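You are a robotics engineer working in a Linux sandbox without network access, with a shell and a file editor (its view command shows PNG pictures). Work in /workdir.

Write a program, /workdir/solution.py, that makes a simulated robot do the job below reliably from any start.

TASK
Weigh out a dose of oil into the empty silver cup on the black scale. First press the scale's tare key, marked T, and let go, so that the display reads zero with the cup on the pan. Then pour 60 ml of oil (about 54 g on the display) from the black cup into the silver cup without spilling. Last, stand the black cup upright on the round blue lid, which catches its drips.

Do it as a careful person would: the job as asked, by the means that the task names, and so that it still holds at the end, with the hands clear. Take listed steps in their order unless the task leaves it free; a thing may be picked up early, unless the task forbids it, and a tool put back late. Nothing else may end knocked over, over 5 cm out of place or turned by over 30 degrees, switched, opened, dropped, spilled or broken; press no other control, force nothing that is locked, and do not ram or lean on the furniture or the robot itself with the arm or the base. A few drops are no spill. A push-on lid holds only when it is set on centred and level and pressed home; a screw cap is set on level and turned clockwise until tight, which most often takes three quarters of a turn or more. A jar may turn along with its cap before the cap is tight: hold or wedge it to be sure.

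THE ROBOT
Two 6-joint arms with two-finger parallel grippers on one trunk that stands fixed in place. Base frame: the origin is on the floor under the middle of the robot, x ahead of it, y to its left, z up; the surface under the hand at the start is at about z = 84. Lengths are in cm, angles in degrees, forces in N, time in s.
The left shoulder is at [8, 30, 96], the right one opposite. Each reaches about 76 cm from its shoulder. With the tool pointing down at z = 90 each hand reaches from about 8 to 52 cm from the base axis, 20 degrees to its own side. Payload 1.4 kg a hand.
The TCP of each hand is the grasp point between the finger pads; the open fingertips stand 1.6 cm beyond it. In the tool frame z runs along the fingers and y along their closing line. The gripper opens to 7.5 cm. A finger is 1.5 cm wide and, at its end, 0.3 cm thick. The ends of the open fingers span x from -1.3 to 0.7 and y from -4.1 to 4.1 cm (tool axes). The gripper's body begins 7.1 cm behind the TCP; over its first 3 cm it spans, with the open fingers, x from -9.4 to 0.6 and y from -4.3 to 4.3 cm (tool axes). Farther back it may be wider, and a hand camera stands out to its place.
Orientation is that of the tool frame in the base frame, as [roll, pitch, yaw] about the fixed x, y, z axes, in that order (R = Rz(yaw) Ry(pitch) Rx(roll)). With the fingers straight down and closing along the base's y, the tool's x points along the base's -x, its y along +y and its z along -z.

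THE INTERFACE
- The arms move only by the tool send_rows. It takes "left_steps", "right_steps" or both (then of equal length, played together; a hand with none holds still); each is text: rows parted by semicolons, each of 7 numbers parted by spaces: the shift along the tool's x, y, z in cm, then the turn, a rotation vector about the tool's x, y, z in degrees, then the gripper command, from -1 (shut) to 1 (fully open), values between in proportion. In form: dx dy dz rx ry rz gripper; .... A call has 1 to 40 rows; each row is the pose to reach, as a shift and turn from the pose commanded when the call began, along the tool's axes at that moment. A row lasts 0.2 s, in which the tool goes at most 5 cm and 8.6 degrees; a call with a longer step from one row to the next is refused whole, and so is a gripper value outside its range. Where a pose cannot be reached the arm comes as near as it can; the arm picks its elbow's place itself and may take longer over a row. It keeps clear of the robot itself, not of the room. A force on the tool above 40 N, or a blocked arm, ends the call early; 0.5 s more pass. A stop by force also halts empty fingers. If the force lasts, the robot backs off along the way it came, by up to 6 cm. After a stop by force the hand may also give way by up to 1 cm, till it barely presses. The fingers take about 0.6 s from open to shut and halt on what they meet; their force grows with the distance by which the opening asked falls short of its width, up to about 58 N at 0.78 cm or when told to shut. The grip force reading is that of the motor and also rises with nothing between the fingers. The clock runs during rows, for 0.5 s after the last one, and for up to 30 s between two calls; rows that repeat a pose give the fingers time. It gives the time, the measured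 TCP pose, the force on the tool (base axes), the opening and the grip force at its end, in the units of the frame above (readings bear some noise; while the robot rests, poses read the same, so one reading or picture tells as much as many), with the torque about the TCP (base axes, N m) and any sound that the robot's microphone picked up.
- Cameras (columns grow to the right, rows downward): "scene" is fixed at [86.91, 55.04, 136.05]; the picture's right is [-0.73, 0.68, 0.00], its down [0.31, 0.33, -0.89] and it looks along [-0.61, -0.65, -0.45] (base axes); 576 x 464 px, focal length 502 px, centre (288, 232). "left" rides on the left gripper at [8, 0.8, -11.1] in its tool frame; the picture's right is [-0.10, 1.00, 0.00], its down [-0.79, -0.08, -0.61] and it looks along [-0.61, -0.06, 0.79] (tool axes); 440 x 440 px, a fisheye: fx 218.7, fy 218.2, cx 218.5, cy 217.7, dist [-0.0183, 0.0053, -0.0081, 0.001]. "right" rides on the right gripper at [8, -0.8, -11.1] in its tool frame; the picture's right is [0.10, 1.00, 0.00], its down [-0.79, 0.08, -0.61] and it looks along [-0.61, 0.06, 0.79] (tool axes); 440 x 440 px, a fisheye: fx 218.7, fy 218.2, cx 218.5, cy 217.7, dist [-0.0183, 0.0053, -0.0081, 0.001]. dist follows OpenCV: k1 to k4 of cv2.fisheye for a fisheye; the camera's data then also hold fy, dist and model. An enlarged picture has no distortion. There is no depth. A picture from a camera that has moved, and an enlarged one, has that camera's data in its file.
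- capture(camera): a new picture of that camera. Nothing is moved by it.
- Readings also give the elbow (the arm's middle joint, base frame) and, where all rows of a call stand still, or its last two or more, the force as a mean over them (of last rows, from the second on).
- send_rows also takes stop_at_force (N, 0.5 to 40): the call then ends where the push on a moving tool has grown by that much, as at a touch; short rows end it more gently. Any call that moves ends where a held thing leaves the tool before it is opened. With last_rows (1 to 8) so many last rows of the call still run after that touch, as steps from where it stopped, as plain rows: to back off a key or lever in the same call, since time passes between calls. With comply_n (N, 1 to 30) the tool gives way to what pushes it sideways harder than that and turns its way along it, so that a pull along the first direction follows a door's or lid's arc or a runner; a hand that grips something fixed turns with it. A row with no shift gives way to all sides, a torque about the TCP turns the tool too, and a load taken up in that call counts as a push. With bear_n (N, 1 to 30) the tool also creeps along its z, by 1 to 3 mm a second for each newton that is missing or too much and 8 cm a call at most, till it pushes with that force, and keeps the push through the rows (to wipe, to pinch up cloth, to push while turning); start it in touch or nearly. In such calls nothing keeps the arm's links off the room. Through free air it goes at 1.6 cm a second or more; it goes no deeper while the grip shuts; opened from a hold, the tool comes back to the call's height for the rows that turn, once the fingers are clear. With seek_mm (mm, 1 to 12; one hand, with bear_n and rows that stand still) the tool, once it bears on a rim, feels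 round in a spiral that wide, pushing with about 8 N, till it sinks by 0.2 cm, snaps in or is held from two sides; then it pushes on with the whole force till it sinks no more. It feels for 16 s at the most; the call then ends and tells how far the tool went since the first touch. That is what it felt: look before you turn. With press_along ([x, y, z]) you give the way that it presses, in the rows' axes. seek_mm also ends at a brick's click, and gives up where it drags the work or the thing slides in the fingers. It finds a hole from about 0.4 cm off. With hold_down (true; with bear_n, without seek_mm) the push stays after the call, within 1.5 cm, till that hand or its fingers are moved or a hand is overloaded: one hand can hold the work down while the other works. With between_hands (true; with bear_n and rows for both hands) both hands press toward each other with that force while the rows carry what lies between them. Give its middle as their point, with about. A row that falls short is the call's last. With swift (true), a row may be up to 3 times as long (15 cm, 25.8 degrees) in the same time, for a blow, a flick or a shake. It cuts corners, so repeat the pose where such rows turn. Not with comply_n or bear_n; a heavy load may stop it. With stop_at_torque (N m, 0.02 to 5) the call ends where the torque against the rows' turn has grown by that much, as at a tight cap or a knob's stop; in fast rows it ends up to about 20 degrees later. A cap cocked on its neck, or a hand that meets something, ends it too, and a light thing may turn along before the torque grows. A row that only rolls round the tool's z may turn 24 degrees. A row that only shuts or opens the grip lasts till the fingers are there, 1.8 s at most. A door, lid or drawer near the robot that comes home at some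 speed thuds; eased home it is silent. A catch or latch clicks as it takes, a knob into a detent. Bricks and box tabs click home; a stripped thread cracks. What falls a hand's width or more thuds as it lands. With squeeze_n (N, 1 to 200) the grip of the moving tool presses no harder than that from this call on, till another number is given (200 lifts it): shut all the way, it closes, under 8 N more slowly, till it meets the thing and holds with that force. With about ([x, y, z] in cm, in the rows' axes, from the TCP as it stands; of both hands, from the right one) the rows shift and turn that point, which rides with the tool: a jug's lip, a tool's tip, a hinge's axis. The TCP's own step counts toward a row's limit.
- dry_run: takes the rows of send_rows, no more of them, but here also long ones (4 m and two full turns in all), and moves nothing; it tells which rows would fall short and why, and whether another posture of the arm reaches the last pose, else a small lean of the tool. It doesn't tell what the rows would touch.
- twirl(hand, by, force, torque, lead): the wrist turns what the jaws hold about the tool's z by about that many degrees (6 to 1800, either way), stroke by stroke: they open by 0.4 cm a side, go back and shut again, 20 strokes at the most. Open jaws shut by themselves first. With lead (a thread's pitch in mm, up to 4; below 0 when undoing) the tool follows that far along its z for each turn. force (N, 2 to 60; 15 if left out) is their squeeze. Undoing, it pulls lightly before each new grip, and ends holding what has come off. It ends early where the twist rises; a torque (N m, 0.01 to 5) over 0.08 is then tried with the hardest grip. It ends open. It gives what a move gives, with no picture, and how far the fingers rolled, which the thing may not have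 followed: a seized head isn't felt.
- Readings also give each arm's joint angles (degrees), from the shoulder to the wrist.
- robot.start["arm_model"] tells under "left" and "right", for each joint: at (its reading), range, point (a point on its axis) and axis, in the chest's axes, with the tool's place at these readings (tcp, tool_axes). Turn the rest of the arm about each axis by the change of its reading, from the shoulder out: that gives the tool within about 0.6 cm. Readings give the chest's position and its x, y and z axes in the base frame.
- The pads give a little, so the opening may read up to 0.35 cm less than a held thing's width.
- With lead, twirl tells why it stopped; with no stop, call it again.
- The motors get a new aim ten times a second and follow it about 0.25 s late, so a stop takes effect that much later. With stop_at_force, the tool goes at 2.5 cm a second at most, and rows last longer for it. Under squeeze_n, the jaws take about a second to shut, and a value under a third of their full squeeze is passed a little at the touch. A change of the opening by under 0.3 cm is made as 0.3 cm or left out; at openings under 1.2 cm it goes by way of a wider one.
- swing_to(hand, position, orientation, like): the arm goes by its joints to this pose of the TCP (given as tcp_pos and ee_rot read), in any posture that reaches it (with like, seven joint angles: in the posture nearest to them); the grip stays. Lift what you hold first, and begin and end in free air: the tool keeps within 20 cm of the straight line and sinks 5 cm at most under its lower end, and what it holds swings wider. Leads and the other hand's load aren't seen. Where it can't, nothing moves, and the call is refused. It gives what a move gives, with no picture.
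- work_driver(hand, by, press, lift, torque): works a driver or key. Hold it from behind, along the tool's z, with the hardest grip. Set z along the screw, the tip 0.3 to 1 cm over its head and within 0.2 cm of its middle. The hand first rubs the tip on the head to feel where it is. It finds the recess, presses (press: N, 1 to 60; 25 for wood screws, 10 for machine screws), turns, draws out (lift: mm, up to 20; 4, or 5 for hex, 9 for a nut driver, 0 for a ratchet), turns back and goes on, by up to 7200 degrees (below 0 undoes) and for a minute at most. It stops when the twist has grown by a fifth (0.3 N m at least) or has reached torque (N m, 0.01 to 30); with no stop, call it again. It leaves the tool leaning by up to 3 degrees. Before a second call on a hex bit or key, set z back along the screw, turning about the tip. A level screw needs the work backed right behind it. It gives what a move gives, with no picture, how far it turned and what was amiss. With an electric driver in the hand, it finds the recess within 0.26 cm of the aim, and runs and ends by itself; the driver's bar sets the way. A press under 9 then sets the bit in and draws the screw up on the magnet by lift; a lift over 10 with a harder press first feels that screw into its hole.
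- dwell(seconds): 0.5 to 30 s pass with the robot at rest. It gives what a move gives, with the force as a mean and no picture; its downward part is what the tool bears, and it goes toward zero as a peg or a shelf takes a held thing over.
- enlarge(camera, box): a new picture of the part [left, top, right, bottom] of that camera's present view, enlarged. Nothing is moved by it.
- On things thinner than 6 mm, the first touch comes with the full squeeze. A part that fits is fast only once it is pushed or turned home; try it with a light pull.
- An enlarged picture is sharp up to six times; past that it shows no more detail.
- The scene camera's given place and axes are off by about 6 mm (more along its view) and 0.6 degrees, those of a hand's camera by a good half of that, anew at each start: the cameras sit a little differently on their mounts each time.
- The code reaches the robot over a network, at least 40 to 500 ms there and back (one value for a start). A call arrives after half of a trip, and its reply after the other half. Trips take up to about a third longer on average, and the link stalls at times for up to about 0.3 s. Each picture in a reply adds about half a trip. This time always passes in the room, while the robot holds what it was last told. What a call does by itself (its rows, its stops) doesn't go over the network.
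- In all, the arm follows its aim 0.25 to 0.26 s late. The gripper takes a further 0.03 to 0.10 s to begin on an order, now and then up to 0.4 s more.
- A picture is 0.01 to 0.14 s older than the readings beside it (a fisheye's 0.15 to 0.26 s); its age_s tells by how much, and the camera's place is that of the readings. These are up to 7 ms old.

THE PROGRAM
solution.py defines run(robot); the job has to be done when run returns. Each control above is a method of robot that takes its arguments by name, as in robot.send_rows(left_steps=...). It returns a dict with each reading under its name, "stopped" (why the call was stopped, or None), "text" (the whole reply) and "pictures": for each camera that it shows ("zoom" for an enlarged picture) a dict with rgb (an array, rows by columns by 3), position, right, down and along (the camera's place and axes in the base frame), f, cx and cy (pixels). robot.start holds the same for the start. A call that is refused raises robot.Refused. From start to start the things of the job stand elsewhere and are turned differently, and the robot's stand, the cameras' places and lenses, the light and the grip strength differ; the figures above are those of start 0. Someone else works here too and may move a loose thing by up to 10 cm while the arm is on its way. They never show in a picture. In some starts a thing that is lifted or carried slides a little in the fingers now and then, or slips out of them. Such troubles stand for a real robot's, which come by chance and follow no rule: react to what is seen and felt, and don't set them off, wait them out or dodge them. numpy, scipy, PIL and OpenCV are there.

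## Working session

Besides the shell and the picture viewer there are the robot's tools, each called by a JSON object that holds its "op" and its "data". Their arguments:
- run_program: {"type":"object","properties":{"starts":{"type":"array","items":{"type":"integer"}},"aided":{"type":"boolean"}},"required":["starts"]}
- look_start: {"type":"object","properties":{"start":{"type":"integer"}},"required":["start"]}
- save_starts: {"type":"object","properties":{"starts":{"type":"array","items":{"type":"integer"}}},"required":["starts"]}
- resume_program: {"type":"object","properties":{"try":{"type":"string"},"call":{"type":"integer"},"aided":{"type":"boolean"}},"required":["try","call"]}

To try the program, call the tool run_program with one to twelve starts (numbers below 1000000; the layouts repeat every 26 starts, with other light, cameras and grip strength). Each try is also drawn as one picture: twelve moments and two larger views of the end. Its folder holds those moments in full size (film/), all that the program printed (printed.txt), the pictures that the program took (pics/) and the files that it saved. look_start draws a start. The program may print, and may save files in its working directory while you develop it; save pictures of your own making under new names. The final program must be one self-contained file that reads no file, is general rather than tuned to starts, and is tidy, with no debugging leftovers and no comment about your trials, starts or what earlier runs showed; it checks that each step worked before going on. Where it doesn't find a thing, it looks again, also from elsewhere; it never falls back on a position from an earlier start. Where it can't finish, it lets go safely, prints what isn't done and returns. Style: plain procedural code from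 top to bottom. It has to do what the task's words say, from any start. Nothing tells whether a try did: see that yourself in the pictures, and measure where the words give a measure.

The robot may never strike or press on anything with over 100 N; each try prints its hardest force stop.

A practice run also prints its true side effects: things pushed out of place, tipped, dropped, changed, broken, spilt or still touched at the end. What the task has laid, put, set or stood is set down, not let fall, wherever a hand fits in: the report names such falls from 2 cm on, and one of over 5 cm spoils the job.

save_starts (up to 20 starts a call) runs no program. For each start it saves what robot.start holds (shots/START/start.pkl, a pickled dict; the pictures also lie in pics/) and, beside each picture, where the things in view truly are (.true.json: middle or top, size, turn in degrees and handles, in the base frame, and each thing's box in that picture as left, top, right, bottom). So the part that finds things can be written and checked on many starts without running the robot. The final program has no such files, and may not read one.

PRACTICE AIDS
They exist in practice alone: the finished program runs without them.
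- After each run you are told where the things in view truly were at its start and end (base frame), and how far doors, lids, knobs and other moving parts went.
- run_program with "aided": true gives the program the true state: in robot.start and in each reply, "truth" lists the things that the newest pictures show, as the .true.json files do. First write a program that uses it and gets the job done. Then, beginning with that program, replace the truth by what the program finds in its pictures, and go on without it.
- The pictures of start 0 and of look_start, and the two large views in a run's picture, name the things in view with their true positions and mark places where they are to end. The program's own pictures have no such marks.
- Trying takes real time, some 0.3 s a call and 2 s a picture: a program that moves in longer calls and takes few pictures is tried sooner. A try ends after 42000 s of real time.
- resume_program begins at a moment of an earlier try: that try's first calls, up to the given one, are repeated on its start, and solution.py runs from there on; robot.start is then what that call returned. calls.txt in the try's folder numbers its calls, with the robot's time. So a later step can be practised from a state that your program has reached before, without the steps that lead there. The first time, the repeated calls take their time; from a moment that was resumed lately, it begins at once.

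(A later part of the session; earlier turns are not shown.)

```bash
cd /workdir; cat src/b_digits* | cut -c1-200; cat src/d_vision* src/e_read*; cat devfoot.py
```

```text
# The display's digits, three pixels to a sign, and how far apart they stand.
DIGIT_PITCH = 25
SHADES = " .:-+*#@"
DIGITS = """
|  .:++:.   :++:   :-+-:.  :-+-:.    .++: .-++++-   :++:. :------  .-++-.  :-+-: |
| .+@@@#+ .-#@@-  :#@@@#- -#@@@#-   .*@@- -@@@@@#  -@@@@+.*@@@@@@ :#@@@@* -#@@@#:|
| :#@++@# -##@@- .*@*-*@#.*@*-*@#   -@@@- -@#-:::.:#@++##.:++++@@.+@#--#@.*@*-*@*|
|.-@*..*@ :-:#@- .++: :@#.-+. :@#  .###@- -@*..  .-@*. ...    -@*:+@*..#@:#@- :@#|
|.+@+..+@   .*@-     .+@*   .:+@* .+#+*@- -@#*#*:.+@*-+-..   .*@-.-@#--##:#@: :##|
|.+@+. +@   .*@-    .-@@-   +@@*: :#+.*@- -@@##@#.*@@@@@*    -@*. .+@@@@-.*@+:+@@|
|.+@+. +@.  .*@- . .+@@-..  -*##-.*#:.*@- :+-.:*@:*@#:-#@   .#@- .:##++#* -#@@@@#|
|:+@*..+@:  .*@- ..+@#-  . . .:##-@#**#@#.     +@-*@+ .+@:  -@*. -*@+ .*@..:++-##|
|.-@*..*@:  .*#- .-##:   :+*: :##-####@@#.-+: .+@++@+..*@- .*@+  -*@- .+@:::. :#*|
|..##++##..-+#@*-:*@#+++-.*@*-*@# ....*@+.-##-+##.:##++##: .##-  :+@*:-##.+#*-*#-|
|  -#@@#- -######:*###### :*####-    .+#- .+####-  -####-  :##:  ..+####+ :*###+.|
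|   .:-.  .:::::: .:::::.  .:-:.      .:.   :::.    .::.   .::.    .:::.   .:::. |"""

# ---------------------------------------------------------------- pictures

def project(pic, points):
    c = (points - pic["position"]) @ np.array([pic["right"], pic["down"], pic["along"]]).T
    if "dist" in pic:
        side = np.hypot(c[..., 0], c[..., 1]) + 1e-9
        angle = np.minimum(np.arctan2(side, c[..., 2]), 1.5)
        gain = angle * np.polyval([*pic["dist"][::-1], 1], angle**2) / side
    else:
        gain = 1 / np.maximum(c[..., 2], 0.1)
    return np.stack([pic["cx"] + pic["f"] * gain * c[..., 0],
                     pic["cy"] + pic.get("fy", pic["f"]) * gain * c[..., 1]], -1)


def in_view(pic, pixels):
    """Inside the frame and, for a fisheye, inside its lit circle."""
    inside = (pixels.min(-1) > 3) & (pixels.max(-1) < min(pic["rgb"].shape[:2]) - 4)
    if "dist" in pic:
        inside &= np.linalg.norm(pixels - [pic["cx"], pic["cy"]], axis=-1) < 1.04 * pic["f"]
    return inside


def sample(image, pixels):
    return cv2.remap(image, pixels.astype(np.float32), None, cv2.INTER_LINEAR,
                     borderMode=cv2.BORDER_REPLICATE)


def brightness(pic):
    return cv2.GaussianBlur(pic["rgb"].max(2).astype(np.float32), (0, 0), 0.6)


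def lack_of_blue(pic):
    rgb = cv2.GaussianBlur(pic["rgb"].astype(np.float32), (0, 0), 0.8)
    blue = (rgb[..., 2] - rgb[..., :2].max(2)) / (rgb[..., 2] + 15)
    return 150 - 130 * np.clip((blue - 0.1) / 0.5, 0, 1)


def top_view(pic, image, place, xs, ys):
    """The plane of a place as seen from straight above, rows along xs, columns along ys."""
    x, y = np.meshgrid(xs, ys, indexing="ij")
    return sample(image, project(pic, place[0] + np.stack([x, y, 0 * x], -1) @ place[1].T))


def round_solid(shape):
    top, foot, height = shape
    circle = np.array([level(a) for a in range(0, 360, 5)])
    return np.r_[top * circle + UP * height / 2, foot * circle - UP * height / 2]


def outline(pic, solid, place, count):
    """Evenly spaced points on a convex solid's outline, as offsets from its middle."""
    p, R = place
    points = solid @ R.T
    sight = points + p - pic["position"]
    along = unit(p - pic["position"])
    flat = sight @ np.linalg.svd(along[None])[2][1:].T / (sight @ along)[:, None]
    hull = cv2.convexHull(flat.astype(np.float32), returnPoints=False).ravel()
    hull = np.append(hull, hull[0])
    length = np.r_[0, np.cumsum(np.linalg.norm(np.diff(flat[hull], axis=0), axis=1))]
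    at = np.linspace(0, length[-1], count, endpoint=False)
    return np.stack([np.interp(at, length, points[hull, k]) for k in range(3)], 1)


def outward_normals(pixels):
    tangent = np.roll(pixels, 1, -2) - np.roll(pixels, -1, -2) + 1e-9
    normals = unit(tangent) @ [[0, 1], [-1, 0]]
    spokes = pixels - pixels.mean(-2, keepdims=True)
    return normals * np.sign(np.sum(normals * spokes, (-1, -2), keepdims=True))


def fit_outline(pic, image, solid, place, reach, spread=1.5, lean=3.0):
    """Draw a solid's outline onto edges that are brighter outside, up to `reach` away.

    `spread` and `lean` tell how well the place is known already. Returns the better place
    and the share of the outline that then lies on such an edge.
    """
    p, R = place
    prior = np.repeat([spread, lean], 3) ** -2.0
    pixel = np.linalg.norm(pic["position"] - p) / pic["f"]
    for span in np.geomspace(max(reach / pixel, 3), 2, 6):
        points = outline(pic, solid, (p, R), 120)
        pixels = project(pic, p + points)
        normals = outward_normals(pixels)
        steps = np.arange(-np.ceil(span) - 1, np.ceil(span) + 1.1, 0.25)
        profile = sample(image, pixels[:, None] + normals[:, None] * steps[:, None])
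        rise, steps, rows = profile[:, 8:] - profile[:, :-8], steps[4:-4], np.arange(120)
        best = np.argmax(rise / np.sqrt(profile[:, :-8] + 20) * np.exp(-(steps / span)**2 / 3), 1)
        best = np.where(np.abs(steps - steps[best, None]) <= 1, rise, -np.inf).argmax(1)
        gaps = steps[best]
        strength = np.clip(rise[rows, best] / 10 - 0.5, 0, 1)
        strength *= (np.abs(gaps) < span) & in_view(pic, pixels)
        nudges = [*np.eye(3), *(np.cross(np.radians(e), points) for e in np.eye(3))]
        slopes = np.stack([np.sum((project(pic, p + points + 0.01 * n) - pixels) * normals, 1)
                           for n in nudges], 1) / 0.01
        drift = np.r_[p - place[0], turn_of(R @ place[1].T)]
        step = np.zeros(6)
        for width in np.geomspace(span, max(span / 4, 0.8), 6):
            weighted = slopes.T * strength / (1 + ((gaps - slopes @ step) / width)**2)**2 / 2
            step = np.linalg.solve(weighted @ slopes + np.diag(prior),
                                   weighted @ gaps - prior * drift)
        p, R = p + step[:3], turn(step[3:]) @ R
    return (p, R), np.mean(strength * (np.abs(gaps - slopes @ step) < 1.25))


def find_round(pic, image, shape, guess, radius, depth, margin, allowed=None):
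    """Search for a round dark thing within `radius` of the guess, and `depth` over and under.

    `margin` is how far from the outline its inside and outside are compared.
    Returns its place and the share of its outline that was seen.
    """
    solid = round_solid(shape)
    points = outline(pic, solid, (guess, UPRIGHT), 36)
    across = np.arange(-radius, radius + 0.01, max(margin, radius / 36))
    spots = np.stack(np.meshgrid(across, across, np.linspace(-depth, depth, 7)), -1).reshape(-1, 3)
    spots = guess + spots[np.linalg.norm(spots[:, :2], axis=1) <= radius]
    spots = spots[in_view(pic, project(pic, spots))]
    if allowed:
        spots = spots[allowed(spots)]
    if not len(spots):
        return None, 0.0
    sight = spots - pic["position"]
    swing = heading_of(sight) - heading_of(guess - pic["position"])
    pixels = project(pic, spots[:, None] + points @ turn(np.outer(-swing, UP)))
    normals = outward_normals(pixels) * (margin * pic["f"] / np.linalg.norm(sight, axis=1))[:, None, None]
    inner = sample(image, pixels - 1.5 * normals)
    outer = np.max([sample(image, pixels + k * normals) for k in (0.0, 0.5, 1.0)], 0)
    contrast = np.clip((outer - inner) / (outer + inner + 20), -0.1, 0.3)
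    score = np.mean(contrast * in_view(pic, pixels), 1)
    fits = []
    for _ in range(3):
        spot = spots[score.argmax()]
        fits.append(fit_outline(pic, image, solid, (spot, UPRIGHT), 2.5 * margin))
        score[np.linalg.norm(spots - spot, axis=1) < 4 * margin] = -1
    return max(fits, key=lambda fit: fit[1])


def find_black_cup(pic, display, guess, radius):
    place, seen = find_round(pic, brightness(pic), BLACK_CUP, guess, radius, 3.0, 0.5,
                             lambda spots: gap_to_scale(display, spots) > -1.5)
    return place if seen > 0.6 else None


def find_silver_mouth(pic, display, guess, radius):
    def over_pan(spots):
        height = (spots - display[0]) @ UP
        return (gap_to_scale(display, spots) < -1) & (np.abs(height - SILVER_HEIGHT) < 4)

    place, seen = find_round(pic, brightness(pic), SILVER_MOUTH, guess, radius, 2.4, 0.22, over_pan)
    return place if seen > 0.65 and over_pan(place[0]) else None


def find_lid(pic, guess, radius):
    place, seen = find_round(pic, lack_of_blue(pic), LID, guess, radius, 3.0, 0.7)
    return place if seen > 0.6 else None


def fit_display(pic, image, place):
    corners = np.array([[-1, -1, 0], [-1, 1, 0], [1, 1, 0], [1, -1, 0]]) * [*DISPLAY, 0] / 2
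    return fit_outline(pic, 255 - image, corners, place, 0.7)


def find_display(pic, guess, radius):
    """The pale rectangle of the right size with dark all round it and the T key beside it."""
    across = np.arange(-radius, radius, 0.125)
    image = brightness(pic)
    top = top_view(pic, image, (guess, UPRIGHT), across, across)
    found = []
    for threshold in range(60, 235, 12):
        bright = cv2.morphologyEx(np.uint8(top > threshold), cv2.MORPH_OPEN, np.ones((2, 2)))
        for contour in cv2.findContours(bright, cv2.RETR_LIST, cv2.CHAIN_APPROX_SIMPLE)[0]:
            (column, row), sides, angle = cv2.minAreaRect(contour)
            size = np.sort(sides) * 0.125 / DISPLAY
            filled = cv2.contourArea(cv2.convexHull(contour)) / max(sides[0] * sides[1], 1)
            if size.min() < 0.7 or size.max() > 1.4 or filled < 0.8:
                continue
            heading = (-angle if sides[0] > sides[1] else 90 - angle) + 90
            R = turn(UP * (heading % 180 - 90))
            p = guess + [0.125 * row - radius, 0.125 * column - radius, 0]
            p = pic["position"] + (p - pic["position"]) / size.mean()
            around = top_view(pic, image, (p, R), np.linspace(-2, 2, 9), np.linspace(-4, 4, 17))
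            rim = np.median(np.r_[around[0], around[-1], around[:, 0], around[:, -1]])
            found.append((rim / np.percentile(around[2:-2, 3:-3], 75), (p, R)))
    found.sort(key=lambda entry: entry[0])
    fits = [fit_display(pic, image, place) for darkness, place in found[:8] if darkness < 0.75]
    fits = [fit for fit in fits if fit[1] > 0.7 and shows_key(pic, image, fit[0])]
    return max(fits, key=lambda fit: fit[1])[0] if fits else None


def shows_key(pic, image, display):
    """Whether the white T stands out at the key's place."""
    across = np.linspace(-0.8, 0.8, 17)
    patch = top_view(pic, image, (display[0] + display[1] @ KEY, display[1]), across, across)
    return patch[3:-3, 3:-3].max() > 1.2 * np.percentile(patch, 25) + 8



def display_ink(pic, display):
    """The display's face at 20 pixels to the cm: 0 where it is pale, 1 where it is dark."""
    grey = pic["rgb"].astype(np.float32).mean(2)
    face = top_view(pic, grey, display, np.linspace(1.15, -0.8, 40), np.linspace(2.8, -2.8, 113))
    face = cv2.GaussianBlur(face, (0, 0), 1.0)
    ink = 1 - face / np.maximum(cv2.morphologyEx(face, cv2.MORPH_CLOSE, np.ones((31, 31))), 1)
    return np.clip(ink / max(np.percentile(ink, 96), 0.1), 0, 1).astype(np.float32)


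def digit_cells(ink):
    """The digits' cells from left to right, counted back from the unit at the text's end."""
    inked = np.flatnonzero(np.sum(ink[4:36] > 0.5, 0) > 2)
    if not len(inked):
        return []
    count = round((inked[-1] - inked[0] - 36) / DIGIT_PITCH)
    middles = [inked[-1] - 51 - DIGIT_PITCH * k for k in reversed(range(count))]
    padded = np.pad(ink, ((4, 2), (17, 0)))
    return [padded[:, middle:middle + 35] for middle in middles if middle >= 0]


def read_digits(pic, display):
    """The number on the display, or None where it cannot be read for sure."""
    shades = np.float32([[SHADES.index(sign) for sign in line[1:-1]] for line in DIGITS.split("\n")[1:]])
    patterns = [cv2.resize(part, None, fx=3, fy=3) for part in np.hsplit(shades, 10)]
    text = ""
    for cell in digit_cells(display_ink(pic, display)):
        scores = [cv2.matchTemplate(cell, pattern, cv2.TM_CCOEFF_NORMED).max() for pattern in patterns]
        if max(scores) < 0.8:
            return None
        text += str(np.argmax(scores))
    return int(text) if text else None


# ======== development tracing
import pickle as _pickle, sys as _sys, traceback as _tb, time as _time
_T=open('trace.txt','w'); _LOG=[]; _J={}; _INK=[]; _TRUTH={}
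def _t(*a):
    r=_J['job']['reading'] if _J else {'t':0}
    print('%6.1f'%r['t'],*a,file=_T,flush=True)
def _r(v,n=1): return ' '.join(('%.'+str(n)+'f')%x for x in np.ravel(v))
def _caller():
    f=_sys._getframe(2); n=[]
    while f and f.f_code.co_name not in('carry_out','run','_run'):
        if not f.f_code.co_name.startswith('_'): n.append(f.f_code.co_name)
        f=f.f_back
    return '<'.join(n[:3])
class _Proxy:
    def __init__(s,r): s.r=r; s.start=r.start; s.Refused=r.Refused
    def __getattr__(s,n):
        f=getattr(s.r,n)
        def _g(**k):
            r=f(**k)
            for t in r.get('truth') or []: _TRUTH[t['name']]=t
            if n in('capture','enlarge'):
                pic=r['pictures']['zoom' if n=='enlarge' else k['camera']]
                _LOG.append(dict(name='%d'%len(_LOG),who=_caller(),pic={a:b for a,b in pic.items()},truth=r.get('truth'),held=_J['job']['held'],read={a:b for a,b in _J['job']['reading'].items() if a not in('pictures','truth','text')}))
                if n=='capture': _t('  pic',len(_LOG)-1,k['camera'],_caller())
            if r.get('stopped'): _t('  STOP',r['stopped'][:400])
            if n=='send_rows' and any(w in r['text'].lower() for w in('sound','heard','thud','short')): _t('  TEXT',[l for l in r['text'].split('\n') if any(w in l.lower() for w in('sound','heard','thud','short'))])
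            return r
        return _g
def _wrap(name,after):
    f=globals()[name]
    def _w(*a,**k):
        if a and isinstance(a[0],dict) and 'robot' in a[0]: _J['job']=a[0]
        r=f(*a,**k); after(r,*a,**k); return r
    _w.__name__=name; globals()[name]=_w
def _after_move(r,job,p,R,hand='right',**k):
    p=within_reach(p,R) if hand=="right" else p
    q,Q=pose(job,hand); d=job['reading']
    _t('move',hand[0],_r(p),'| err',_r(q-p,2),'|',_r(turn_of(Q@R.T)),'| sag',_r(q-job['aim'][hand][0]),'| F',_r(d[hand+'_contact_force'],0),'| w',d['right_gripper_width'],_caller())
def _after_send(r,job,aims,hand='right',**k):
    if _sys._getframe(2).f_code.co_name!='move':
        q,Q=pose(job,hand); c=_TRUTH.get('drip cup')
        _t('send',_r(q,2),'| sag',_r(q-job['aim'][hand][0]),'|',_r(turn_of(Q@job['aim'][hand][1].T)),'| F',_r(job['reading'][hand+'_contact_force'],0),'| w',job['reading']['right_gripper_width'],c and (c['foot_top_z'],c['tilt']),_caller())
def _after_round(r,pic,image,shape,guess,radius,*a,**k):
    _t('  find',{BLACK_CUP:'cup',LID:'lid',SILVER_MOUTH:'mouth'}[shape],'r',radius,'seen %.2f'%r[1],*(() if r[0] is None else (_r(r[0][0]),'| d',_r(r[0][0]-guess),'| lean',_r(turn_of(r[0][1])))))
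def _after_display(r,pic,guess,radius): _t('  find display',None if r is None else _r(r[0])+' | '+_r(turn_of(r[1])))
def _after_digits(r,pic,face):
    ink=display_ink(pic,face); _INK.append((ink,r,len(_LOG)-1)); _LOG[-1]['face']=face
    shades=np.float32([[SHADES.index(c) for c in line[1:-1]] for line in DIGITS.split("\n")[1:]])
    pats=[cv2.resize(part,None,fx=3,fy=3) for part in np.hsplit(shades,10)]
    sc=[np.sort([cv2.matchTemplate(c,p,cv2.TM_CCOEFF_NORMED).max() for p in pats])[::-1][:2] for c in digit_cells(ink)]
    job=_J['job']
    _t('  GRAMS',r,'pic',len(_LOG)-1,_r(sc,2),'tilt %.1f'%tilt_now(job) if job['held'] and 'plumb' in job else '')
def _after_fit(r,pic,image,solid,place,reach,*a,**k):
    if _caller().startswith('tilt_to'): _t('  track seen %.2f'%r[1],_r(r[0][0]))
    if _caller().startswith('follow_cup') and reach<0.9:
        _t('  follow',reach,'seen %.2f'%r[1],'d',_r((r[0][0]-place[0])@place[1],2),'|',_r(turn_of(place[1].T@r[0][1])))
def _after_hold(r,job,cup): _t('  HOLD',_r(-job['held'][0]@job['held'][1],2),'|',_r(turn_of(job['held'][1]@tool_axes(0,GRIP_PITCH))))
_wrap('pose',lambda *a,**k:None)
for _n,_f in dict(move=_after_move,send=_after_send,find_round=_after_round,find_display=_after_display,read_digits=_after_digits,fit_outline=_after_fit,note_hold=_after_hold).items(): _wrap(_n,_f)
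import os as _os
_EXTRA=EXTRA_FLAG
def _after_read(r,job):
    if _EXTRA==1 and job['held'] and r and job['watch'][0]=='left':
        lp=[e for e in _LOG if e['who'].startswith('look<watch_display')][-1]['pic']
        u=project(lp,job['watch'][2][0]+[10.4,0,6]); job['robot'].enlarge(camera='left',box=[int(u[0]-55),int(u[1]-55),int(u[0]+55),int(u[1]+55)]); _LOG[-1]['who']='stream'
def _after_meter(r,job):
    if _EXTRA==1:
        for _ in range(8): job['reading']=job['robot'].dwell(seconds=1.0); _rd(job)
_rd=read_display
_wrap('read_display',_after_read); _wrap('meter_out',_after_meter)
if _EXTRA==2:
    _ONCE=set(); _rng=np.random.default_rng()
    def _once(k):
        if k in _ONCE: return False
        _ONCE.add(k); return True
    _approach=approach
    def approach(job,name,*a,**k):
        if _once(name):
            h={'black cup':_rng.uniform(90,260),'lid':_rng.uniform(120,330),'display':_rng.uniform(160,300),'silver cup':_rng.uniform(100,300)}[name]
            job[name]=(job[name][0]+9*level(h),job[name][1]); print('FAULT shift',name,round(h))
        return _approach(job,name,*a,**k)
    _hw=holds_well; _BAD=[False]
    def holds_well(job): return _hw(job) and not _BAD[0]
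    def _after_steady(r,job):
        if r>25 and job['held'] and _once('bad'): _BAD[0]=True; print('FAULT bad hold at',r)
    def _after_down(r,job,*a): _BAD[0]=False
    _wrap('steady_grams',_after_steady); _wrap('set_down',_after_down)
_wrap('can_reach',lambda r,job,aims:_t('  can_reach',r,'off %.0f'%(job['heading']-arm_heading(job['black cup'][0]))))
_print=print
def print(*a,**k):
    _print(*a,**k)
    if 'file' not in k: _t('PRINT',*a)
_run=run
def run(robot):
    try: _run(_Proxy(robot))
    except Exception: print(_tb.format_exc())
    finally:
        _pickle.dump(_LOG,open('log.pkl','wb')); _pickle.dump(_INK,open('ink.pkl','wb'))
```

```bash
cd /workdir; cat t13.py; cat lm.py; cat rep.py; ls runs | tail -30; python3 t13.py 2>&1 | tail -40
```

```text
import pickle,glob,re,sys
exec(open('clean.py').read())
for d in sorted(glob.glob('runs/01[2-9]*')):
    T=open(d+'/trace.txt').read().split('\n'); L=pickle.load(open(d+'/log.pkl','rb'))
    if 'stand_on_lid' not in L[-1]['who'] and 'on_lid' not in L[-1]['who']: continue
    g=lambda k:[(float(m.group(1)),np.array(m.group(2).split(),float)) for l in T for m in [re.search(r'find %s.*seen (\S+) (.*) \| d'%k,l)] if m][-1]
    t={x['name']:np.array(x['centre']) for x in L[-1]['truth']}
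    c,l=g('cup'),g('lid'); u=level(arm_heading(l[1])); v=np.cross(UP,u); a=c[1]-l[1]; b=t['drip cup']-t['grease tub lid']
    print(d[5:],'seen',c[0],l[0],'measured %.1f %.1f dz %.1f'%(a@u,a@v,a[2]),' true %.1f %.1f'%(b@u,b@v))
import sys,pickle,numpy as np,cv2
# usage: lm.py size cols run:name,name ...
size,cols=int(sys.argv[1]),int(sys.argv[2]); ims=[]
for a in sys.argv[3:]:
    run,names=a.split(':'); L=pickle.load(open(f'runs/{run}/log.pkl','rb'))
    for n in names.split(','):
        k=None
        if '#' in n: n,k=n.split('#')
        es=[e for e in L if e['name']==n]
        for e in (es if k is None else es[int(k):][:1]):
            im=e['pic']['rgb']; im=im[::-1,::-1] if im.shape[0]==im.shape[1] else im
            im=cv2.resize(np.ascontiguousarray(im),(size,size),interpolation=cv2.INTER_AREA if size<440 else cv2.INTER_CUBIC)
            cv2.putText(im,run.split('start')[1]+' '+n,(3,12),0,0.45,(255,60,60),1); ims.append(im)
while len(ims)%cols: ims.append(ims[0]*0)
cv2.imwrite('v/a.png',np.vstack([np.hstack(ims[i:i+cols]) for i in range(0,len(ims),cols)])[...,::-1])
import sys,re,pickle,glob,numpy as np
exec(open('clean.py').read())
def report(d,full):
    T=open(d+'/trace.txt').read().split('\n')
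    g=[(l.split()[2],l.split()[-1]) for l in T if 'GRAMS' in l and 'tilt' in l]
    seq=[];last=None
    for v,t in g:
        if v=='0': continue
        t=round(float(t)*2)/2
        seq.append((' |%g '%t if last is None or abs(t-last)>0.3 else ',')+v); last=t
    def mn(pat):
        v=[float(m.group(1)) for l in T for m in [re.search(pat,l)] if m]; return '%.2f'%min(v) if v else '-'
    sc=[]
    for l in T:
        if 'GRAMS' in l:
            v=[float(x) for x in l.split('tilt')[0].split()[5:]]; sc+=list(zip(v[::2],v[1::2]))
    sc=np.array(sc) if sc else np.zeros((1,2))
    L=pickle.load(open(d+'/log.pkl','rb')); geo=[]
    for e in L:
        if e['who'].startswith('look<tilt_to') and e['truth']:
            t={x['name']:x for x in e['truth']}
            if 'drip cup' not in t or 'oil cup' not in t: continue
            c=np.array(t['drip cup']['centre']); m=np.array(t['oil cup']['centre'])+[0,0,3.5]; ph=np.radians(t['drip cup']['tilt'])
            ax=carried({'reading':e['read'],'held':e['held']})[1][:,2]; dd=unit(ax*[1,1,0]); ax=dd*np.sin(ph)+UP*np.cos(ph)
            lip=c+4*ax+3.15*(dd*np.cos(ph)-UP*np.sin(ph))
            rim=m+3.1*np.array([level(a) for a in range(0,360,5)])-c; h=rim@ax; rr=np.linalg.norm(rim-np.outer(h,ax),axis=1)-(3.01+0.035*h)
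            cl=np.hypot(np.maximum(rr,0),np.maximum(np.abs(h)-4,0)).min()
            if ph>0.7: geo.append([(lip-m)@dd,(lip-m)@np.cross(UP,dd),cl])
    s=d.split('/')[-1]+' cup '+mn(r'find cup.*seen (\S+)')+' mouth '+mn(r'find mouth.*seen (\S+)')+' lid '+mn(r'find lid.*seen (\S+)')+' follow '+mn(r'follow.*seen (\S+)')+' track '+mn(r'track seen (\S+)')+' ocr %.2f/%.2f'%(sc[:,0].min(),(sc[:,0]-sc[:,1]).min())
    s+=' holds %d stops %d'%(sum('HOLD' in l for l in T),sum('STOP' in l for l in T))+' wide %d'%sum(' r 14 ' in l or ' r 13 ' in l for l in T)
    if geo: geo=np.array(geo); s+=' lip %.1f..%.1f side %.1f..%.1f clear %.1f'%(geo[:,0].min(),geo[:,0].max(),geo[:,1].min(),geo[:,1].max(),geo[:,2].min())
    print(s)
    ex=[l.strip()[:110] for l in T if ('TEXT' in l and 'click' not in l) or ('STOP' in l and 'as was asked' not in l) or 'display None' in l]
    if ex: print('   ',ex[:5])
    if full: print('   ',''.join(seq))
full='-f' in sys.argv
for a in sys.argv[1:]:
    if a!='-f':
        for d in sorted(glob.glob(f'runs/{a}*')): report(d,full)
011_start40
012_start1
012_start2
012_start3
012_start4
012_start40
012_start5
013_start10
013_start11
013_start12
013_start14
013_start15
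013_start6
013_start8
013_start9
014_start16
014_start17
014_start18
014_start23
015_start16
015_start23
015_start47
015_start7
016_start19
016_start22
016_start24
016_start25
016_start39
016_start73
017_start39
012_start1 seen 0.89 0.82 measured 0.7 -0.1 dz 4.2  true -0.1 -0.2
012_start2 seen 1.0 0.83 measured 0.6 0.1 dz 4.3  true 0.0 0.0
012_start3 seen 1.0 0.84 measured 0.1 0.1 dz 4.6  true 0.1 0.0
012_start4 seen 0.91 0.82 measured 0.4 -0.1 dz 4.3  true 0.2 -0.1
012_start40 seen 1.0 0.83 measured 0.2 -0.1 dz 3.9  true -1.1 -0.1
012_start5 seen 0.82 0.82 measured -0.3 -0.2 dz 4.8  true 0.1 -0.1
013_start10 seen 1.0 0.83 measured -0.3 -0.1 dz 5.2  true 0.4 -0.1
013_start11 seen 1.0 0.82 measured -0.2 0.2 dz 4.6  true -0.1 0.3
013_start12 seen 0.79 0.86 measured -0.1 0.1 dz 4.8  true 0.2 0.1
013_start14 seen 1.0 0.84 measured 1.8 -0.4 dz 3.5  true 0.1 -0.3
013_start15 seen 1.0 0.85 measured 2.1 -0.4 dz 3.9  true 1.0 -0.2
013_start6 seen 0.96 0.8 measured -1.3 -0.1 dz 5.6  true -0.1 -0.2
013_start8 seen 1.0 0.84 measured 0.7 -0.0 dz 4.3  true 0.2 0.1
013_start9 seen 1.0 0.83 measured 0.1 0.4 dz 4.7  true 0.3 0.4
014_start17 seen 0.69 0.83 measured 1.4 0.4 dz 4.2  true 0.9 0.4
014_start18 seen 0.79 0.85 measured 0.2 -0.1 dz 4.8  true 0.5 -0.3
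014_start23 seen 1.0 0.71 measured -1.9 -0.9 dz 4.9  true -0.7 -0.4
015_start16 seen 0.74 0.82 measured 0.8 0.1 dz 4.1  true 0.0 0.2
015_start23 seen 0.89 0.82 measured -1.2 -0.2 dz 4.7  true -1.3 -0.1
015_start47 seen 1.0 0.77 measured 0.8 1.8 dz 4.2  true 0.0 0.2
015_start7 seen 0.66 0.82 measured 0.2 0.5 dz 4.6  true 0.3 0.2
016_start19 seen 1.0 0.77 measured 1.1 2.5 dz 4.3  true 0.5 0.2
016_start22 seen 0.77 0.82 measured 0.3 0.1 dz 4.7  true 0.5 0.5
016_start24 seen 1.0 0.85 measured 1.1 -0.3 dz 4.2  true 0.7 -0.2
016_start25 seen 0.86 0.66 measured -3.3 0.1 dz 7.7  true 0.9 -0.0
016_start73 seen 1.0 0.72 measured -0.1 1.3 dz 4.9  true 0.7 -0.1
Traceback (most recent call last):
  File "/workdir/t13.py", line 4, in <module>
    T=open(d+'/trace.txt').read().split('\n'); L=pickle.load(open(d+'/log.pkl','rb'))
      ~~~~^^^^^^^^^^^^^^^^
FileNotFoundError: [Errno 2] No such file or directory: 'runs/017_start39/trace.txt'
```

{"op": "run_program", "data": {"starts": [39,41], "aided": true}}

```text
start 39: the program ran to its end; ended at 220 s after 190 calls; force stops 0; side effects: none; picture: runs/018_start39/film.png
truly, at the start (base frame, cm): kitchen scale tare button middle [39.4, -22.5, 85.9], slid to -0.0 (shut 0.0, open 0.2); drip cup middle [31.0, -6.0, 88.0], turned 179.0 degrees; oil cup middle [49.8, -17.0, 89.3], turned 0.0 degrees; grease tub lid middle [55.0, 4.0, 84.6], turned 0.0 degrees; counting scale middle [48.0, -17.0, 84.9], turned -90.0 degrees; drill chart middle [39.0, 15.0, 84.0], its own corners [[32.2, 4.1, 84.0], [46.9, 4.9, 84.0], [45.8, 25.9, 84.0], [31.1, 25.1, 84.0]], 100% lying open; route card pasted on hardboard middle [55.0, -41.0, 84.2], turned -86.0 degrees; inspection bench right drawer middle [45.0,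 -22.0, 68.2], slid to 0.0 (shut 0.0, open 38.0); clutch tester lever middle [61.0, 13.6, 95.4], turned to -0.0 degrees (shut 0.0, open 70.0); route card pasted on hardboard middle [55.0, -57.0, 84.2], turned -86.0 degrees; rubber stamp middle [70.0, -41.0, 87.9], turned -90.0 degrees; nut tray middle [76.0, -17.0, 86.0], turned -90.0 degrees; test report middle [39.5, -68.0, 84.0], its own corners [[31.7, -78.2, 84.0], [46.5, -78.8, 84.0], [47.3, -57.8, 84.0], [32.5, -57.2, 84.0]], 100% lying open; flange nut middle [78.8, -23.0, 85.2], turned -78.0 degrees; ink pad middle [72.0, -55.0, 84.7], turned -90.0 degrees; flange nut middle [78.8, -17.0, 85.2], turned -92.0 degrees
truly, at the end (base frame, cm): kitchen scale tare button middle [39.4, -22.5, 85.9], slid to -0.0 (shut 0.0, open 0.2); drip cup middle [54.9, 3.9, 89.2], turned 154.0 degrees; oil cup middle [49.8, -17.0, 89.3], turned 0.0 degrees; grease tub lid middle [55.0, 4.0, 84.6], turned 0.0 degrees; drill chart middle [39.0, 15.0, 84.0], its own corners [[32.2, 4.1, 84.0], [46.9, 4.9, 84.0], [45.8, 25.9, 84.0], [31.1, 25.1, 84.0]], 100% lying open; counting scale middle [48.0, -17.0, 84.9], turned -90.0 degrees; clutch tester lever middle [61.0, 13.6, 95.4], turned to -0.0 degrees (shut 0.0, open 70.0); inspection bench middle drawer middle [45.0, 25.0, 68.2], slid to 0.0 (shut 0.0, open 38.0); route card pasted on hardboard middle [55.0, -41.0, 84.2], turned -86.0 degrees; second short gas spring rod middle [38.0, 71.0, 90.5], slid to -0.0 (shut 0.0, open 1.8)
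truly, parts that move: kitchen scale tare button slides from 0 (shut) to 2 (open) mm: -0 at the start, -0 to 0.4 on the way, -0 at the end; inspection bench right drawer slides from 0 (shut) to 380 (open) mm: 0 at the start, 0 to 0 on the way, 0 at the end; clutch tester lever turns from 0 (shut) to 70 (open) degrees: -0 at the start, -0 to -0 on the way, -0 at the end; inspection bench middle drawer slides from 0 (shut) to 380 (open) mm: 0 at the start, 0 to 0 on the way, 0 at the end; second short gas spring rod slides from 0 (shut) to 18 (open) mm: -0 at the start, -0 to -0 on the way, -0 at the end
Done: the display read 53 g.

start 41: the program ran to its end; ended at 275 s after 277 calls; force stops 0; side effects: none; picture: runs/018_start41/film.png
truly, at the start (base frame, cm): kitchen scale tare button middle [39.4, -12.5, 85.9], slid to -0.0 (shut 0.0, open 0.2); drip cup middle [32.4, 8.5, 88.0], turned 173.0 degrees; oil cup middle [49.8, -7.0, 89.3], turned 0.0 degrees; grease tub lid middle [55.0, 14.0, 84.6], turned 0.0 degrees; drill chart middle [39.0, 25.0, 84.0], its own corners [[32.2, 14.1, 84.0], [46.9, 14.9, 84.0], [45.8, 35.9, 84.0], [31.1, 35.1, 84.0]], 100% lying open; route card pasted on hardboard middle [55.0, -31.0, 84.2], turned -86.0 degrees; clutch tester lever middle [61.0, 23.6, 95.4], turned to -0.0 degrees (shut 0.0, open 70.0); route card pasted on hardboard middle [55.0, -47.0, 84.2], turned -86.0 degrees; counting scale middle [48.0, -7.0, 84.9], turned -90.0 degrees; inspection bench right drawer middle [45.0, -12.0, 68.2], slid to 0.0 (shut 0.0, open 38.0); test report middle [39.5, -58.0, 84.0], its own corners [[31.7, -68.2, 84.0], [46.5, -68.8, 84.0], [47.3, -47.8, 84.0], [32.5, -47.2, 84.0]], 100% lying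 open; rubber stamp middle [70.0, -31.0, 87.9], turned -90.0 degrees; ink pad middle [72.0, -45.0, 84.7], turned -90.0 degrees; flange nut middle [78.8, -13.0, 85.2], turned -78.0 degrees; nut tray middle [76.0, -7.0, 86.0], turned -90.0 degrees
truly, at the end (base frame, cm): kitchen scale tare button middle [39.4, -12.5, 85.9], slid to -0.0 (shut 0.0, open 0.2); drip cup middle [55.3, 14.3, 89.2], turned 169.0 degrees; oil cup middle [49.8, -7.0, 89.3], turned 0.0 degrees; grease tub lid middle [55.0, 14.0, 84.6], turned 0.0 degrees; drill chart middle [39.0, 25.0, 84.0], its own corners [[32.2, 14.1, 84.0], [46.9, 14.9, 84.0], [45.8, 35.9, 84.0], [31.1, 35.1, 84.0]], 100% lying open; counting scale middle [48.0, -7.0, 84.9], turned -90.0 degrees; clutch tester lever middle [61.0, 23.6, 95.4], turned to -0.0 degrees (shut 0.0, open 70.0); route card pasted on hardboard middle [55.0, -31.0, 84.2], turned -86.0 degrees; inspection bench middle drawer middle [45.0, 35.0, 68.2], slid to 0.0 (shut 0.0, open 38.0); inspection bench right drawer middle [45.0, -12.0, 68.2], slid to 0.0 (shut 0.0, open 38.0)
truly, parts that move: kitchen scale tare button slides from 0 (shut) to 2 (open) mm: -0 at the start, -0 to 0.3 on the way, -0 at the end; clutch tester lever turns from 0 (shut) to 70 (open) degrees: -0 at the start, -0 to -0 on the way, -0 at the end; inspection bench right drawer slides from 0 (shut) to 380 (open) mm: 0 at the start, 0 to 0 on the way, 0 at the end; inspection bench middle drawer slides from 0 (shut) to 380 (open) mm: 0 at the start, 0 to 0 on the way, 0 at the end
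Done: the display read 54 g.
```

```bash
cd /workdir; python3 rep.py -f 018; grep -n "can_reach\|HOLD\|PRINT" runs/018_start*/trace.txt; cat runs/018_start41/printed.txt; tail -25 runs/018_start41/trace.txt | cut -c1-220
```

```text
018_start39 cup 0.94 mouth 1.00 lid 0.82 follow 0.45 track 0.24 ocr 0.93/0.13 holds 2 stops 1 wide 0 lip 0.4..0.6 side -0.1..0.1 clear 0.9
     |49.5 3 |52 9 |54.5 16 |57 23 |57.5 28,30,31,31 |59.5 33,35,37,38,38 |62 41,44,45,46,46 |63 45,47,48,48 |64 48,49,49 |64.5 50,50 |65 51,52,53,53 |26.5 53,53
018_start41 cup 0.94 mouth 0.93 lid 0.84 follow 0.54 track 0.26 ocr 0.94/0.12 holds 2 stops 1 wide 0 lip 0.0..0.3 side -0.0..0.3 clear 1.4
     |49.5 6 |52 14 |54.5 22 |57 30,34,35,36,37,38,38 |59 40,43,45,45 |60 46,48,48 |60.5 49,50,51,52,53,53 |26.5 51,51 |25 51 |32.5 51,51 |40 51,51 |48 51,51 |55 51,51 |55.5 51,51 |56 51,51 |56.5 51,51,51,51 |57 51,51 |57.5 51,51 |58 51,51 |58.5 51,51 |59 51,51 |59.5 51,51,51,51 |60.5 51,51,51,51 |61 51,51 |61.5 52,52,52,52 |62 52,53,53 |26.5 54,54
runs/018_start39/trace.txt:28:  31.5   can_reach False off 0
runs/018_start39/trace.txt:29:  31.5   can_reach False off -8
runs/018_start39/trace.txt:30:  31.5   can_reach False off 8
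runs/018_start39/trace.txt:31:  31.5   can_reach False off -16
runs/018_start39/trace.txt:32:  31.5   can_reach True off 16
runs/018_start39/trace.txt:36:  36.1   can_reach False off 0
runs/018_start39/trace.txt:37:  36.1   can_reach False off -8
runs/018_start39/trace.txt:38:  36.1   can_reach False off 8
runs/018_start39/trace.txt:39:  36.1   can_reach False off -16
runs/018_start39/trace.txt:40:  36.1   can_reach True off 16
runs/018_start39/trace.txt:55:  52.0   HOLD -0.10 -0.04 2.08 | 0.0 -0.2 0.2
runs/018_start39/trace.txt:58:  52.0   HOLD -0.00 -0.42 1.74 | 0.0 1.1 -0.3
runs/018_start39/trace.txt:231: 219.1 PRINT Done: the display read 53 g.
runs/018_start41/trace.txt:28:  30.2   can_reach True off 0
runs/018_start41/trace.txt:32:  33.2   can_reach True off 0
runs/018_start41/trace.txt:46:  45.8   HOLD -0.24 -0.06 1.98 | 0.0 -0.5 0.6
runs/018_start41/trace.txt:49:  45.8   HOLD -0.20 0.21 2.09 | 0.0 -0.9 0.5
runs/018_start41/trace.txt:336: 274.7 PRINT Done: the display read 54 g.
Done: the display read 54 g.
 250.4 move r 47.5 9.5 101.9 | err -0.43 -0.36 -0.59 | -0.8 0.7 -0.5 | sag -0.5 -0.4 -1.5 | F -3 -2 -2 | w 6.15 settle<approach<stand_on_lid
 251.6 move r 47.5 9.5 101.9 | err -0.04 0.03 0.19 | 0.1 -0.1 0.0 | sag -0.5 -0.3 -1.3 | F -4 -3 -2 | w 6.15 settle<approach<stand_on_lid
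 251.6   pic 138 right look<locate<approach
 251.6   follow 0.7 seen 0.71 d 0.10 -0.08 -0.02 | -0.5 -0.4 0.1
 251.6   find lid r 4 seen 1.00 55.4 14.5 86.0 | d 0.9 -1.1 -0.2 | lean 1.1 -2.0 0.2
 254.6 move r 52.8 12.6 96.2 | err -0.04 -0.26 -0.30 | -0.5 0.4 0.3 | sag -0.6 -0.6 -1.6 | F -4 -4 -1 | w 6.15 settle<approach<stand_on_lid
 255.6 move r 52.8 12.6 96.2 | err 0.15 0.06 0.09 | 0.0 -0.4 -0.1 | sag -0.4 -0.5 -1.5 | F -5 -4 -1 | w 6.15 settle<approach<stand_on_lid
 255.6   pic 139 right look<locate<approach
 255.6   follow 0.7 seen 0.80 d 0.10 -0.13 0.00 | -0.5 -1.4 0.1
 255.6   find lid r 4 seen 1.00 54.9 14.2 85.9 | d -0.4 -0.3 -0.1 | lean 1.2 -2.2 0.0
 258.5 move r 53.6 13.4 93.6 | err 0.02 -0.02 -0.01 | -0.1 0.0 -0.1 | sag -0.4 -0.6 -1.6 | F -4 -4 0 | w 6.09 settle<set_down<stand_on_lid
 259.6 send 53.68 13.46 93.53 | sag -0.4 -0.5 -1.1 | -1.8 1.7 -0.2 | F 1 -1 1 | w 6.09 ([86.4, 94.6], 1) set_down<stand_on_lid
 260.6 send 53.83 13.58 93.20 | sag -0.2 -0.3 -0.9 | -1.6 1.5 -0.2 | F 1 0 0 | w 6.09 ([86.0, 94.2], 1) set_down<stand_on_lid
 261.7 send 53.79 13.64 92.83 | sag -0.3 -0.3 -0.8 | -1.5 1.4 -0.1 | F -2 -2 1 | w 6.09 ([85.7, 93.9], 1) set_down<stand_on_lid
 262.7 send 53.83 13.69 92.39 | sag -0.2 -0.2 -0.7 | -1.5 1.4 -0.1 | F 3 2 1 | w 6.09 ([85.2, 93.4], 1) set_down<stand_on_lid
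 263.8 send 53.99 13.71 92.26 | sag -0.1 -0.2 -0.4 | -1.1 0.9 -0.1 | F -1 0 2 | w 6.09 ([85.2, 93.4], 1) set_down<stand_on_lid
 264.8 send 54.07 13.86 92.28 | sag 0.0 -0.1 0.2 | -0.7 0.5 -0.1 | F -1 -1 1 | w 6.09 ([85.2, 93.4], 2) set_down<stand_on_lid
 266.9 send 54.18 13.98 92.49 | sag 0.1 0.1 0.4 | -0.1 -0.1 -0.1 | F 0 -0 2 | w 7.51 ([85.2, 93.2], 0) set_fingers<set_down<stand_on_lid
 269.9 move r 54.2 14.0 104.0 | err 0.13 -0.14 -2.13 | -0.8 0.9 -0.0 | sag 0.3 -0.1 -1.8 | F -0 -1 -2 | w 7.51 rise<set_down<stand_on_lid
 271.2 move r 54.3 13.8 104.0 | err -0.04 0.03 0.20 | 0.2 -0.2 0.1 | sag 0.2 -0.1 -1.6 | F -0 1 -3 | w 7.51 rise<survey<seen_on_lid
 274.7 move r 37.0 -14.0 111.0 | err -0.23 0.41 0.94 | 0.4 -0.1 0.2 | sag -0.0 0.4 -0.6 | F -0 1 -2 | w 7.51 survey<seen_on_lid<stand_on_lid
 274.7   pic 140 right look<survey<seen_on_lid
 274.7   find lid r 30.0 seen 0.84 55.5 16.3 85.4 | d 7.5 16.3 0.8 | lean 0.7 -1.1 0.1
 274.7   find cup r 30.0 seen 1.00 55.1 15.8 90.6 | d 7.1 15.8 2.6 | lean 0.5 -0.1 0.0
 274.7 PRINT Done: the display read 54 g.
```

View /workdir/runs/018_start39/film.png

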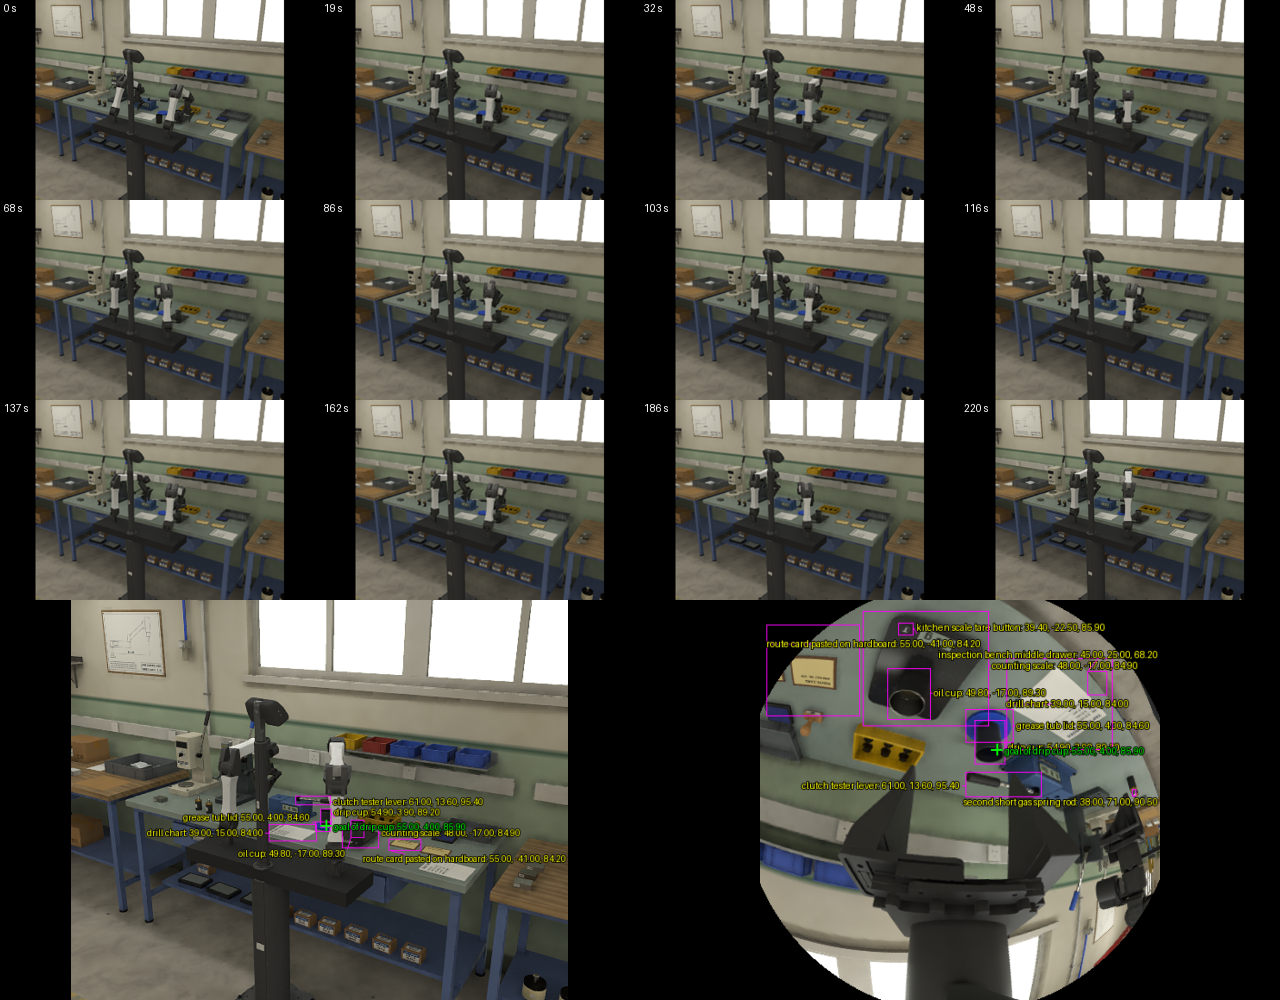

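```bash
cd /workdir; grep -n "GRAMS\|move r" runs/018_start41/trace.txt | sed -n 50,95p | cut -c1-170; cat inkv.py
```

```text
117:  97.3 move r 47.0 -4.1 100.6 | err 0.05 -0.01 -0.30 | -0.1 0.5 -0.2 | sag -0.5 -0.3 -1.2 | F -4 -2 -4 | w 6.19 tilt_to<meter_out<pour
118:  97.3   GRAMS 0 pic 36 0.96 0.77 tilt 44.4
122:  99.4 move r 47.0 -4.1 100.4 | err -0.01 0.03 0.06 | -0.0 -0.1 0.3 | sag -0.5 -0.3 -1.2 | F -3 -1 -2 | w 6.19 tilt_to<meter_out<pour
123:  99.4   GRAMS 0 pic 38 0.97 0.77 tilt 46.8
127: 101.5 move r 47.0 -4.2 100.2 | err 0.01 0.06 0.35 | 0.4 -0.4 -0.2 | sag -0.5 -0.2 -0.8 | F 0 1 0 | w 6.19 tilt_to<meter_out<pour
128: 101.5   GRAMS 6 pic 40 0.94 0.82 tilt 49.3
132: 103.5 move r 47.1 -4.2 100.1 | err -0.03 -0.01 0.11 | 0.1 -0.3 -0.0 | sag -0.5 -0.2 -0.7 | F -0 2 0 | w 6.19 tilt_to<meter_out<pour
133: 103.5   GRAMS 14 pic 42 0.96 0.70 0.96 0.62 tilt 51.8
137: 105.7 move r 47.1 -4.3 99.9 | err 0.00 -0.10 -0.36 | -0.2 0.3 -0.3 | sag -0.5 -0.3 -1.1 | F -3 0 -2 | w 6.19 tilt_to<meter_out<pour
138: 105.7   GRAMS 22 pic 44 0.96 0.70 0.96 0.69 tilt 54.3
142: 107.6 move r 47.1 -4.4 99.8 | err 0.01 -0.08 -0.16 | -0.0 0.1 -0.2 | sag -0.5 -0.4 -1.2 | F -4 -1 -3 | w 6.19 tilt_to<meter_out<pour
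143: 107.6   GRAMS 30 pic 46 0.96 0.76 0.95 0.77 tilt 56.8
144: 109.5   GRAMS 34 pic 47 0.96 0.76 0.96 0.58 tilt 56.8
145: 111.4   GRAMS 35 pic 48 0.96 0.76 0.94 0.77 tilt 56.8
146: 113.3   GRAMS 36 pic 49 0.96 0.76 0.96 0.81 tilt 56.8
147: 115.2   GRAMS 37 pic 50 0.96 0.75 0.96 0.69 tilt 56.8
148: 117.1   GRAMS 38 pic 51 0.96 0.75 0.95 0.80 tilt 56.8
149: 119.0   GRAMS 38 pic 52 0.96 0.75 0.95 0.80 tilt 56.8
153: 121.0 move r 47.2 -4.5 99.7 | err -0.03 0.17 0.17 | 0.0 -0.3 0.2 | sag -0.5 -0.3 -1.0 | F -5 -2 -3 | w 6.15 tilt_to<meter_out<pour
154: 121.0   GRAMS 40 pic 54 0.96 0.60 0.95 0.78 tilt 58.9
155: 122.9   GRAMS 43 pic 55 0.96 0.60 0.95 0.75 tilt 58.9
156: 124.8   GRAMS 45 pic 56 0.96 0.63 0.94 0.78 tilt 58.9
157: 126.7   GRAMS 45 pic 57 0.96 0.63 0.94 0.78 tilt 58.9
161: 128.5 move r 47.2 -4.5 99.7 | err 0.02 0.09 0.21 | 0.1 -0.5 0.3 | sag -0.4 -0.2 -0.8 | F -1 -1 -1 | w 6.15 tilt_to<meter_out<pour
162: 128.5   GRAMS 46 pic 59 0.96 0.61 0.96 0.81 tilt 60.0
163: 130.3   GRAMS 48 pic 60 0.96 0.61 0.95 0.80 tilt 60.0
164: 132.2   GRAMS 48 pic 61 0.96 0.60 0.95 0.81 tilt 60.0
168: 133.8 move r 47.3 -4.6 99.7 | err 0.08 -0.03 0.04 | -0.1 -0.1 -0.2 | sag -0.3 -0.2 -0.7 | F -4 -1 -2 | w 6.15 tilt_to<meter_out<pour
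169: 133.8   GRAMS 49 pic 63 0.96 0.59 0.96 0.78 tilt 60.7
170: 135.7   GRAMS 50 pic 64 0.96 0.78 0.94 0.77 tilt 60.7
171: 137.6   GRAMS 51 pic 65 0.96 0.77 0.95 0.57 tilt 60.7
172: 139.5   GRAMS 52 pic 66 0.96 0.78 0.96 0.69 tilt 60.7
173: 141.4   GRAMS 53 pic 67 0.96 0.78 0.96 0.73 tilt 60.7
174: 143.3   GRAMS 53 pic 68 0.96 0.78 0.96 0.73 tilt 60.7
175: 146.7 move r 47.0 -4.3 104.4 | err -0.04 -0.08 -1.32 | 0.0 2.6 0.1 | sag -0.3 -0.3 -2.1 | F 0 0 -2 | w 6.15 meter_out<pour
176: 146.7   GRAMS 51 pic 69 0.95 0.77 0.95 0.57 tilt 26.7
177: 148.7   GRAMS 51 pic 70 0.95 0.77 0.96 0.58 tilt 26.7
178: 150.3 move r 47.0 -4.3 104.4 | err 0.07 0.11 0.01 | -0.0 -0.0 -0.1 | sag -0.2 -0.2 -2.0 | F 2 1 -0 | w 6.15 settle<pour
179: 150.3   GRAMS 51 pic 71 0.96 0.77 0.96 0.57 tilt 24.9
183: 153.3 move r 46.9 -3.8 102.0 | err 0.01 0.10 0.72 | 0.0 -1.1 0.1 | sag -0.2 -0.1 -1.3 | F 2 1 0 | w 6.15 tilt_to<meter_out<pour
184: 153.3   GRAMS 51 pic 73 0.96 0.76 0.96 0.57 tilt 32.3
185: 155.2   GRAMS 51 pic 74 0.96 0.77 0.96 0.57 tilt 32.3
189: 158.3 move r 46.9 -4.0 101.0 | err -0.07 -0.06 0.77 | 0.3 -0.9 -0.0 | sag -0.3 -0.2 -0.5 | F 0 0 -0 | w 6.15 tilt_to<meter_out<pour
190: 158.3   GRAMS 51 pic 76 0.96 0.76 0.96 0.57 tilt 39.9
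191: 160.2   GRAMS 51 pic 77 0.96 0.77 0.96 0.57 tilt 39.9
195: 163.4 move r 47.0 -4.1 100.2 | err -0.02 -0.07 -0.31 | -0.3 0.1 -0.1 | sag -0.3 -0.2 -0.9 | F 1 1 1 | w 6.15 tilt_to<meter_out<pour
import pickle,sys,numpy as np,cv2
# usage: inkv.py cols run [run...]   (only non-zero readings)
cols=int(sys.argv[1]); ims=[]
for run in sys.argv[2:]:
    last=-1
    for ink,r,k in pickle.load(open(f'runs/{run}/ink.pkl','rb')):
        if r==last and r is not None: continue
        last=r
        im=np.pad(np.uint8(255*(1-ink)),((12,2),(2,2)),constant_values=200); cv2.putText(im,f'{run[-2:]}/{k}:{r}',(2,10),0,0.38,0,1); ims.append(im)
while len(ims)%cols: ims.append(ims[0]*0)
cv2.imwrite('v/a.png',np.vstack([np.hstack(ims[i:i+cols]) for i in range(0,len(ims),cols)]))
```

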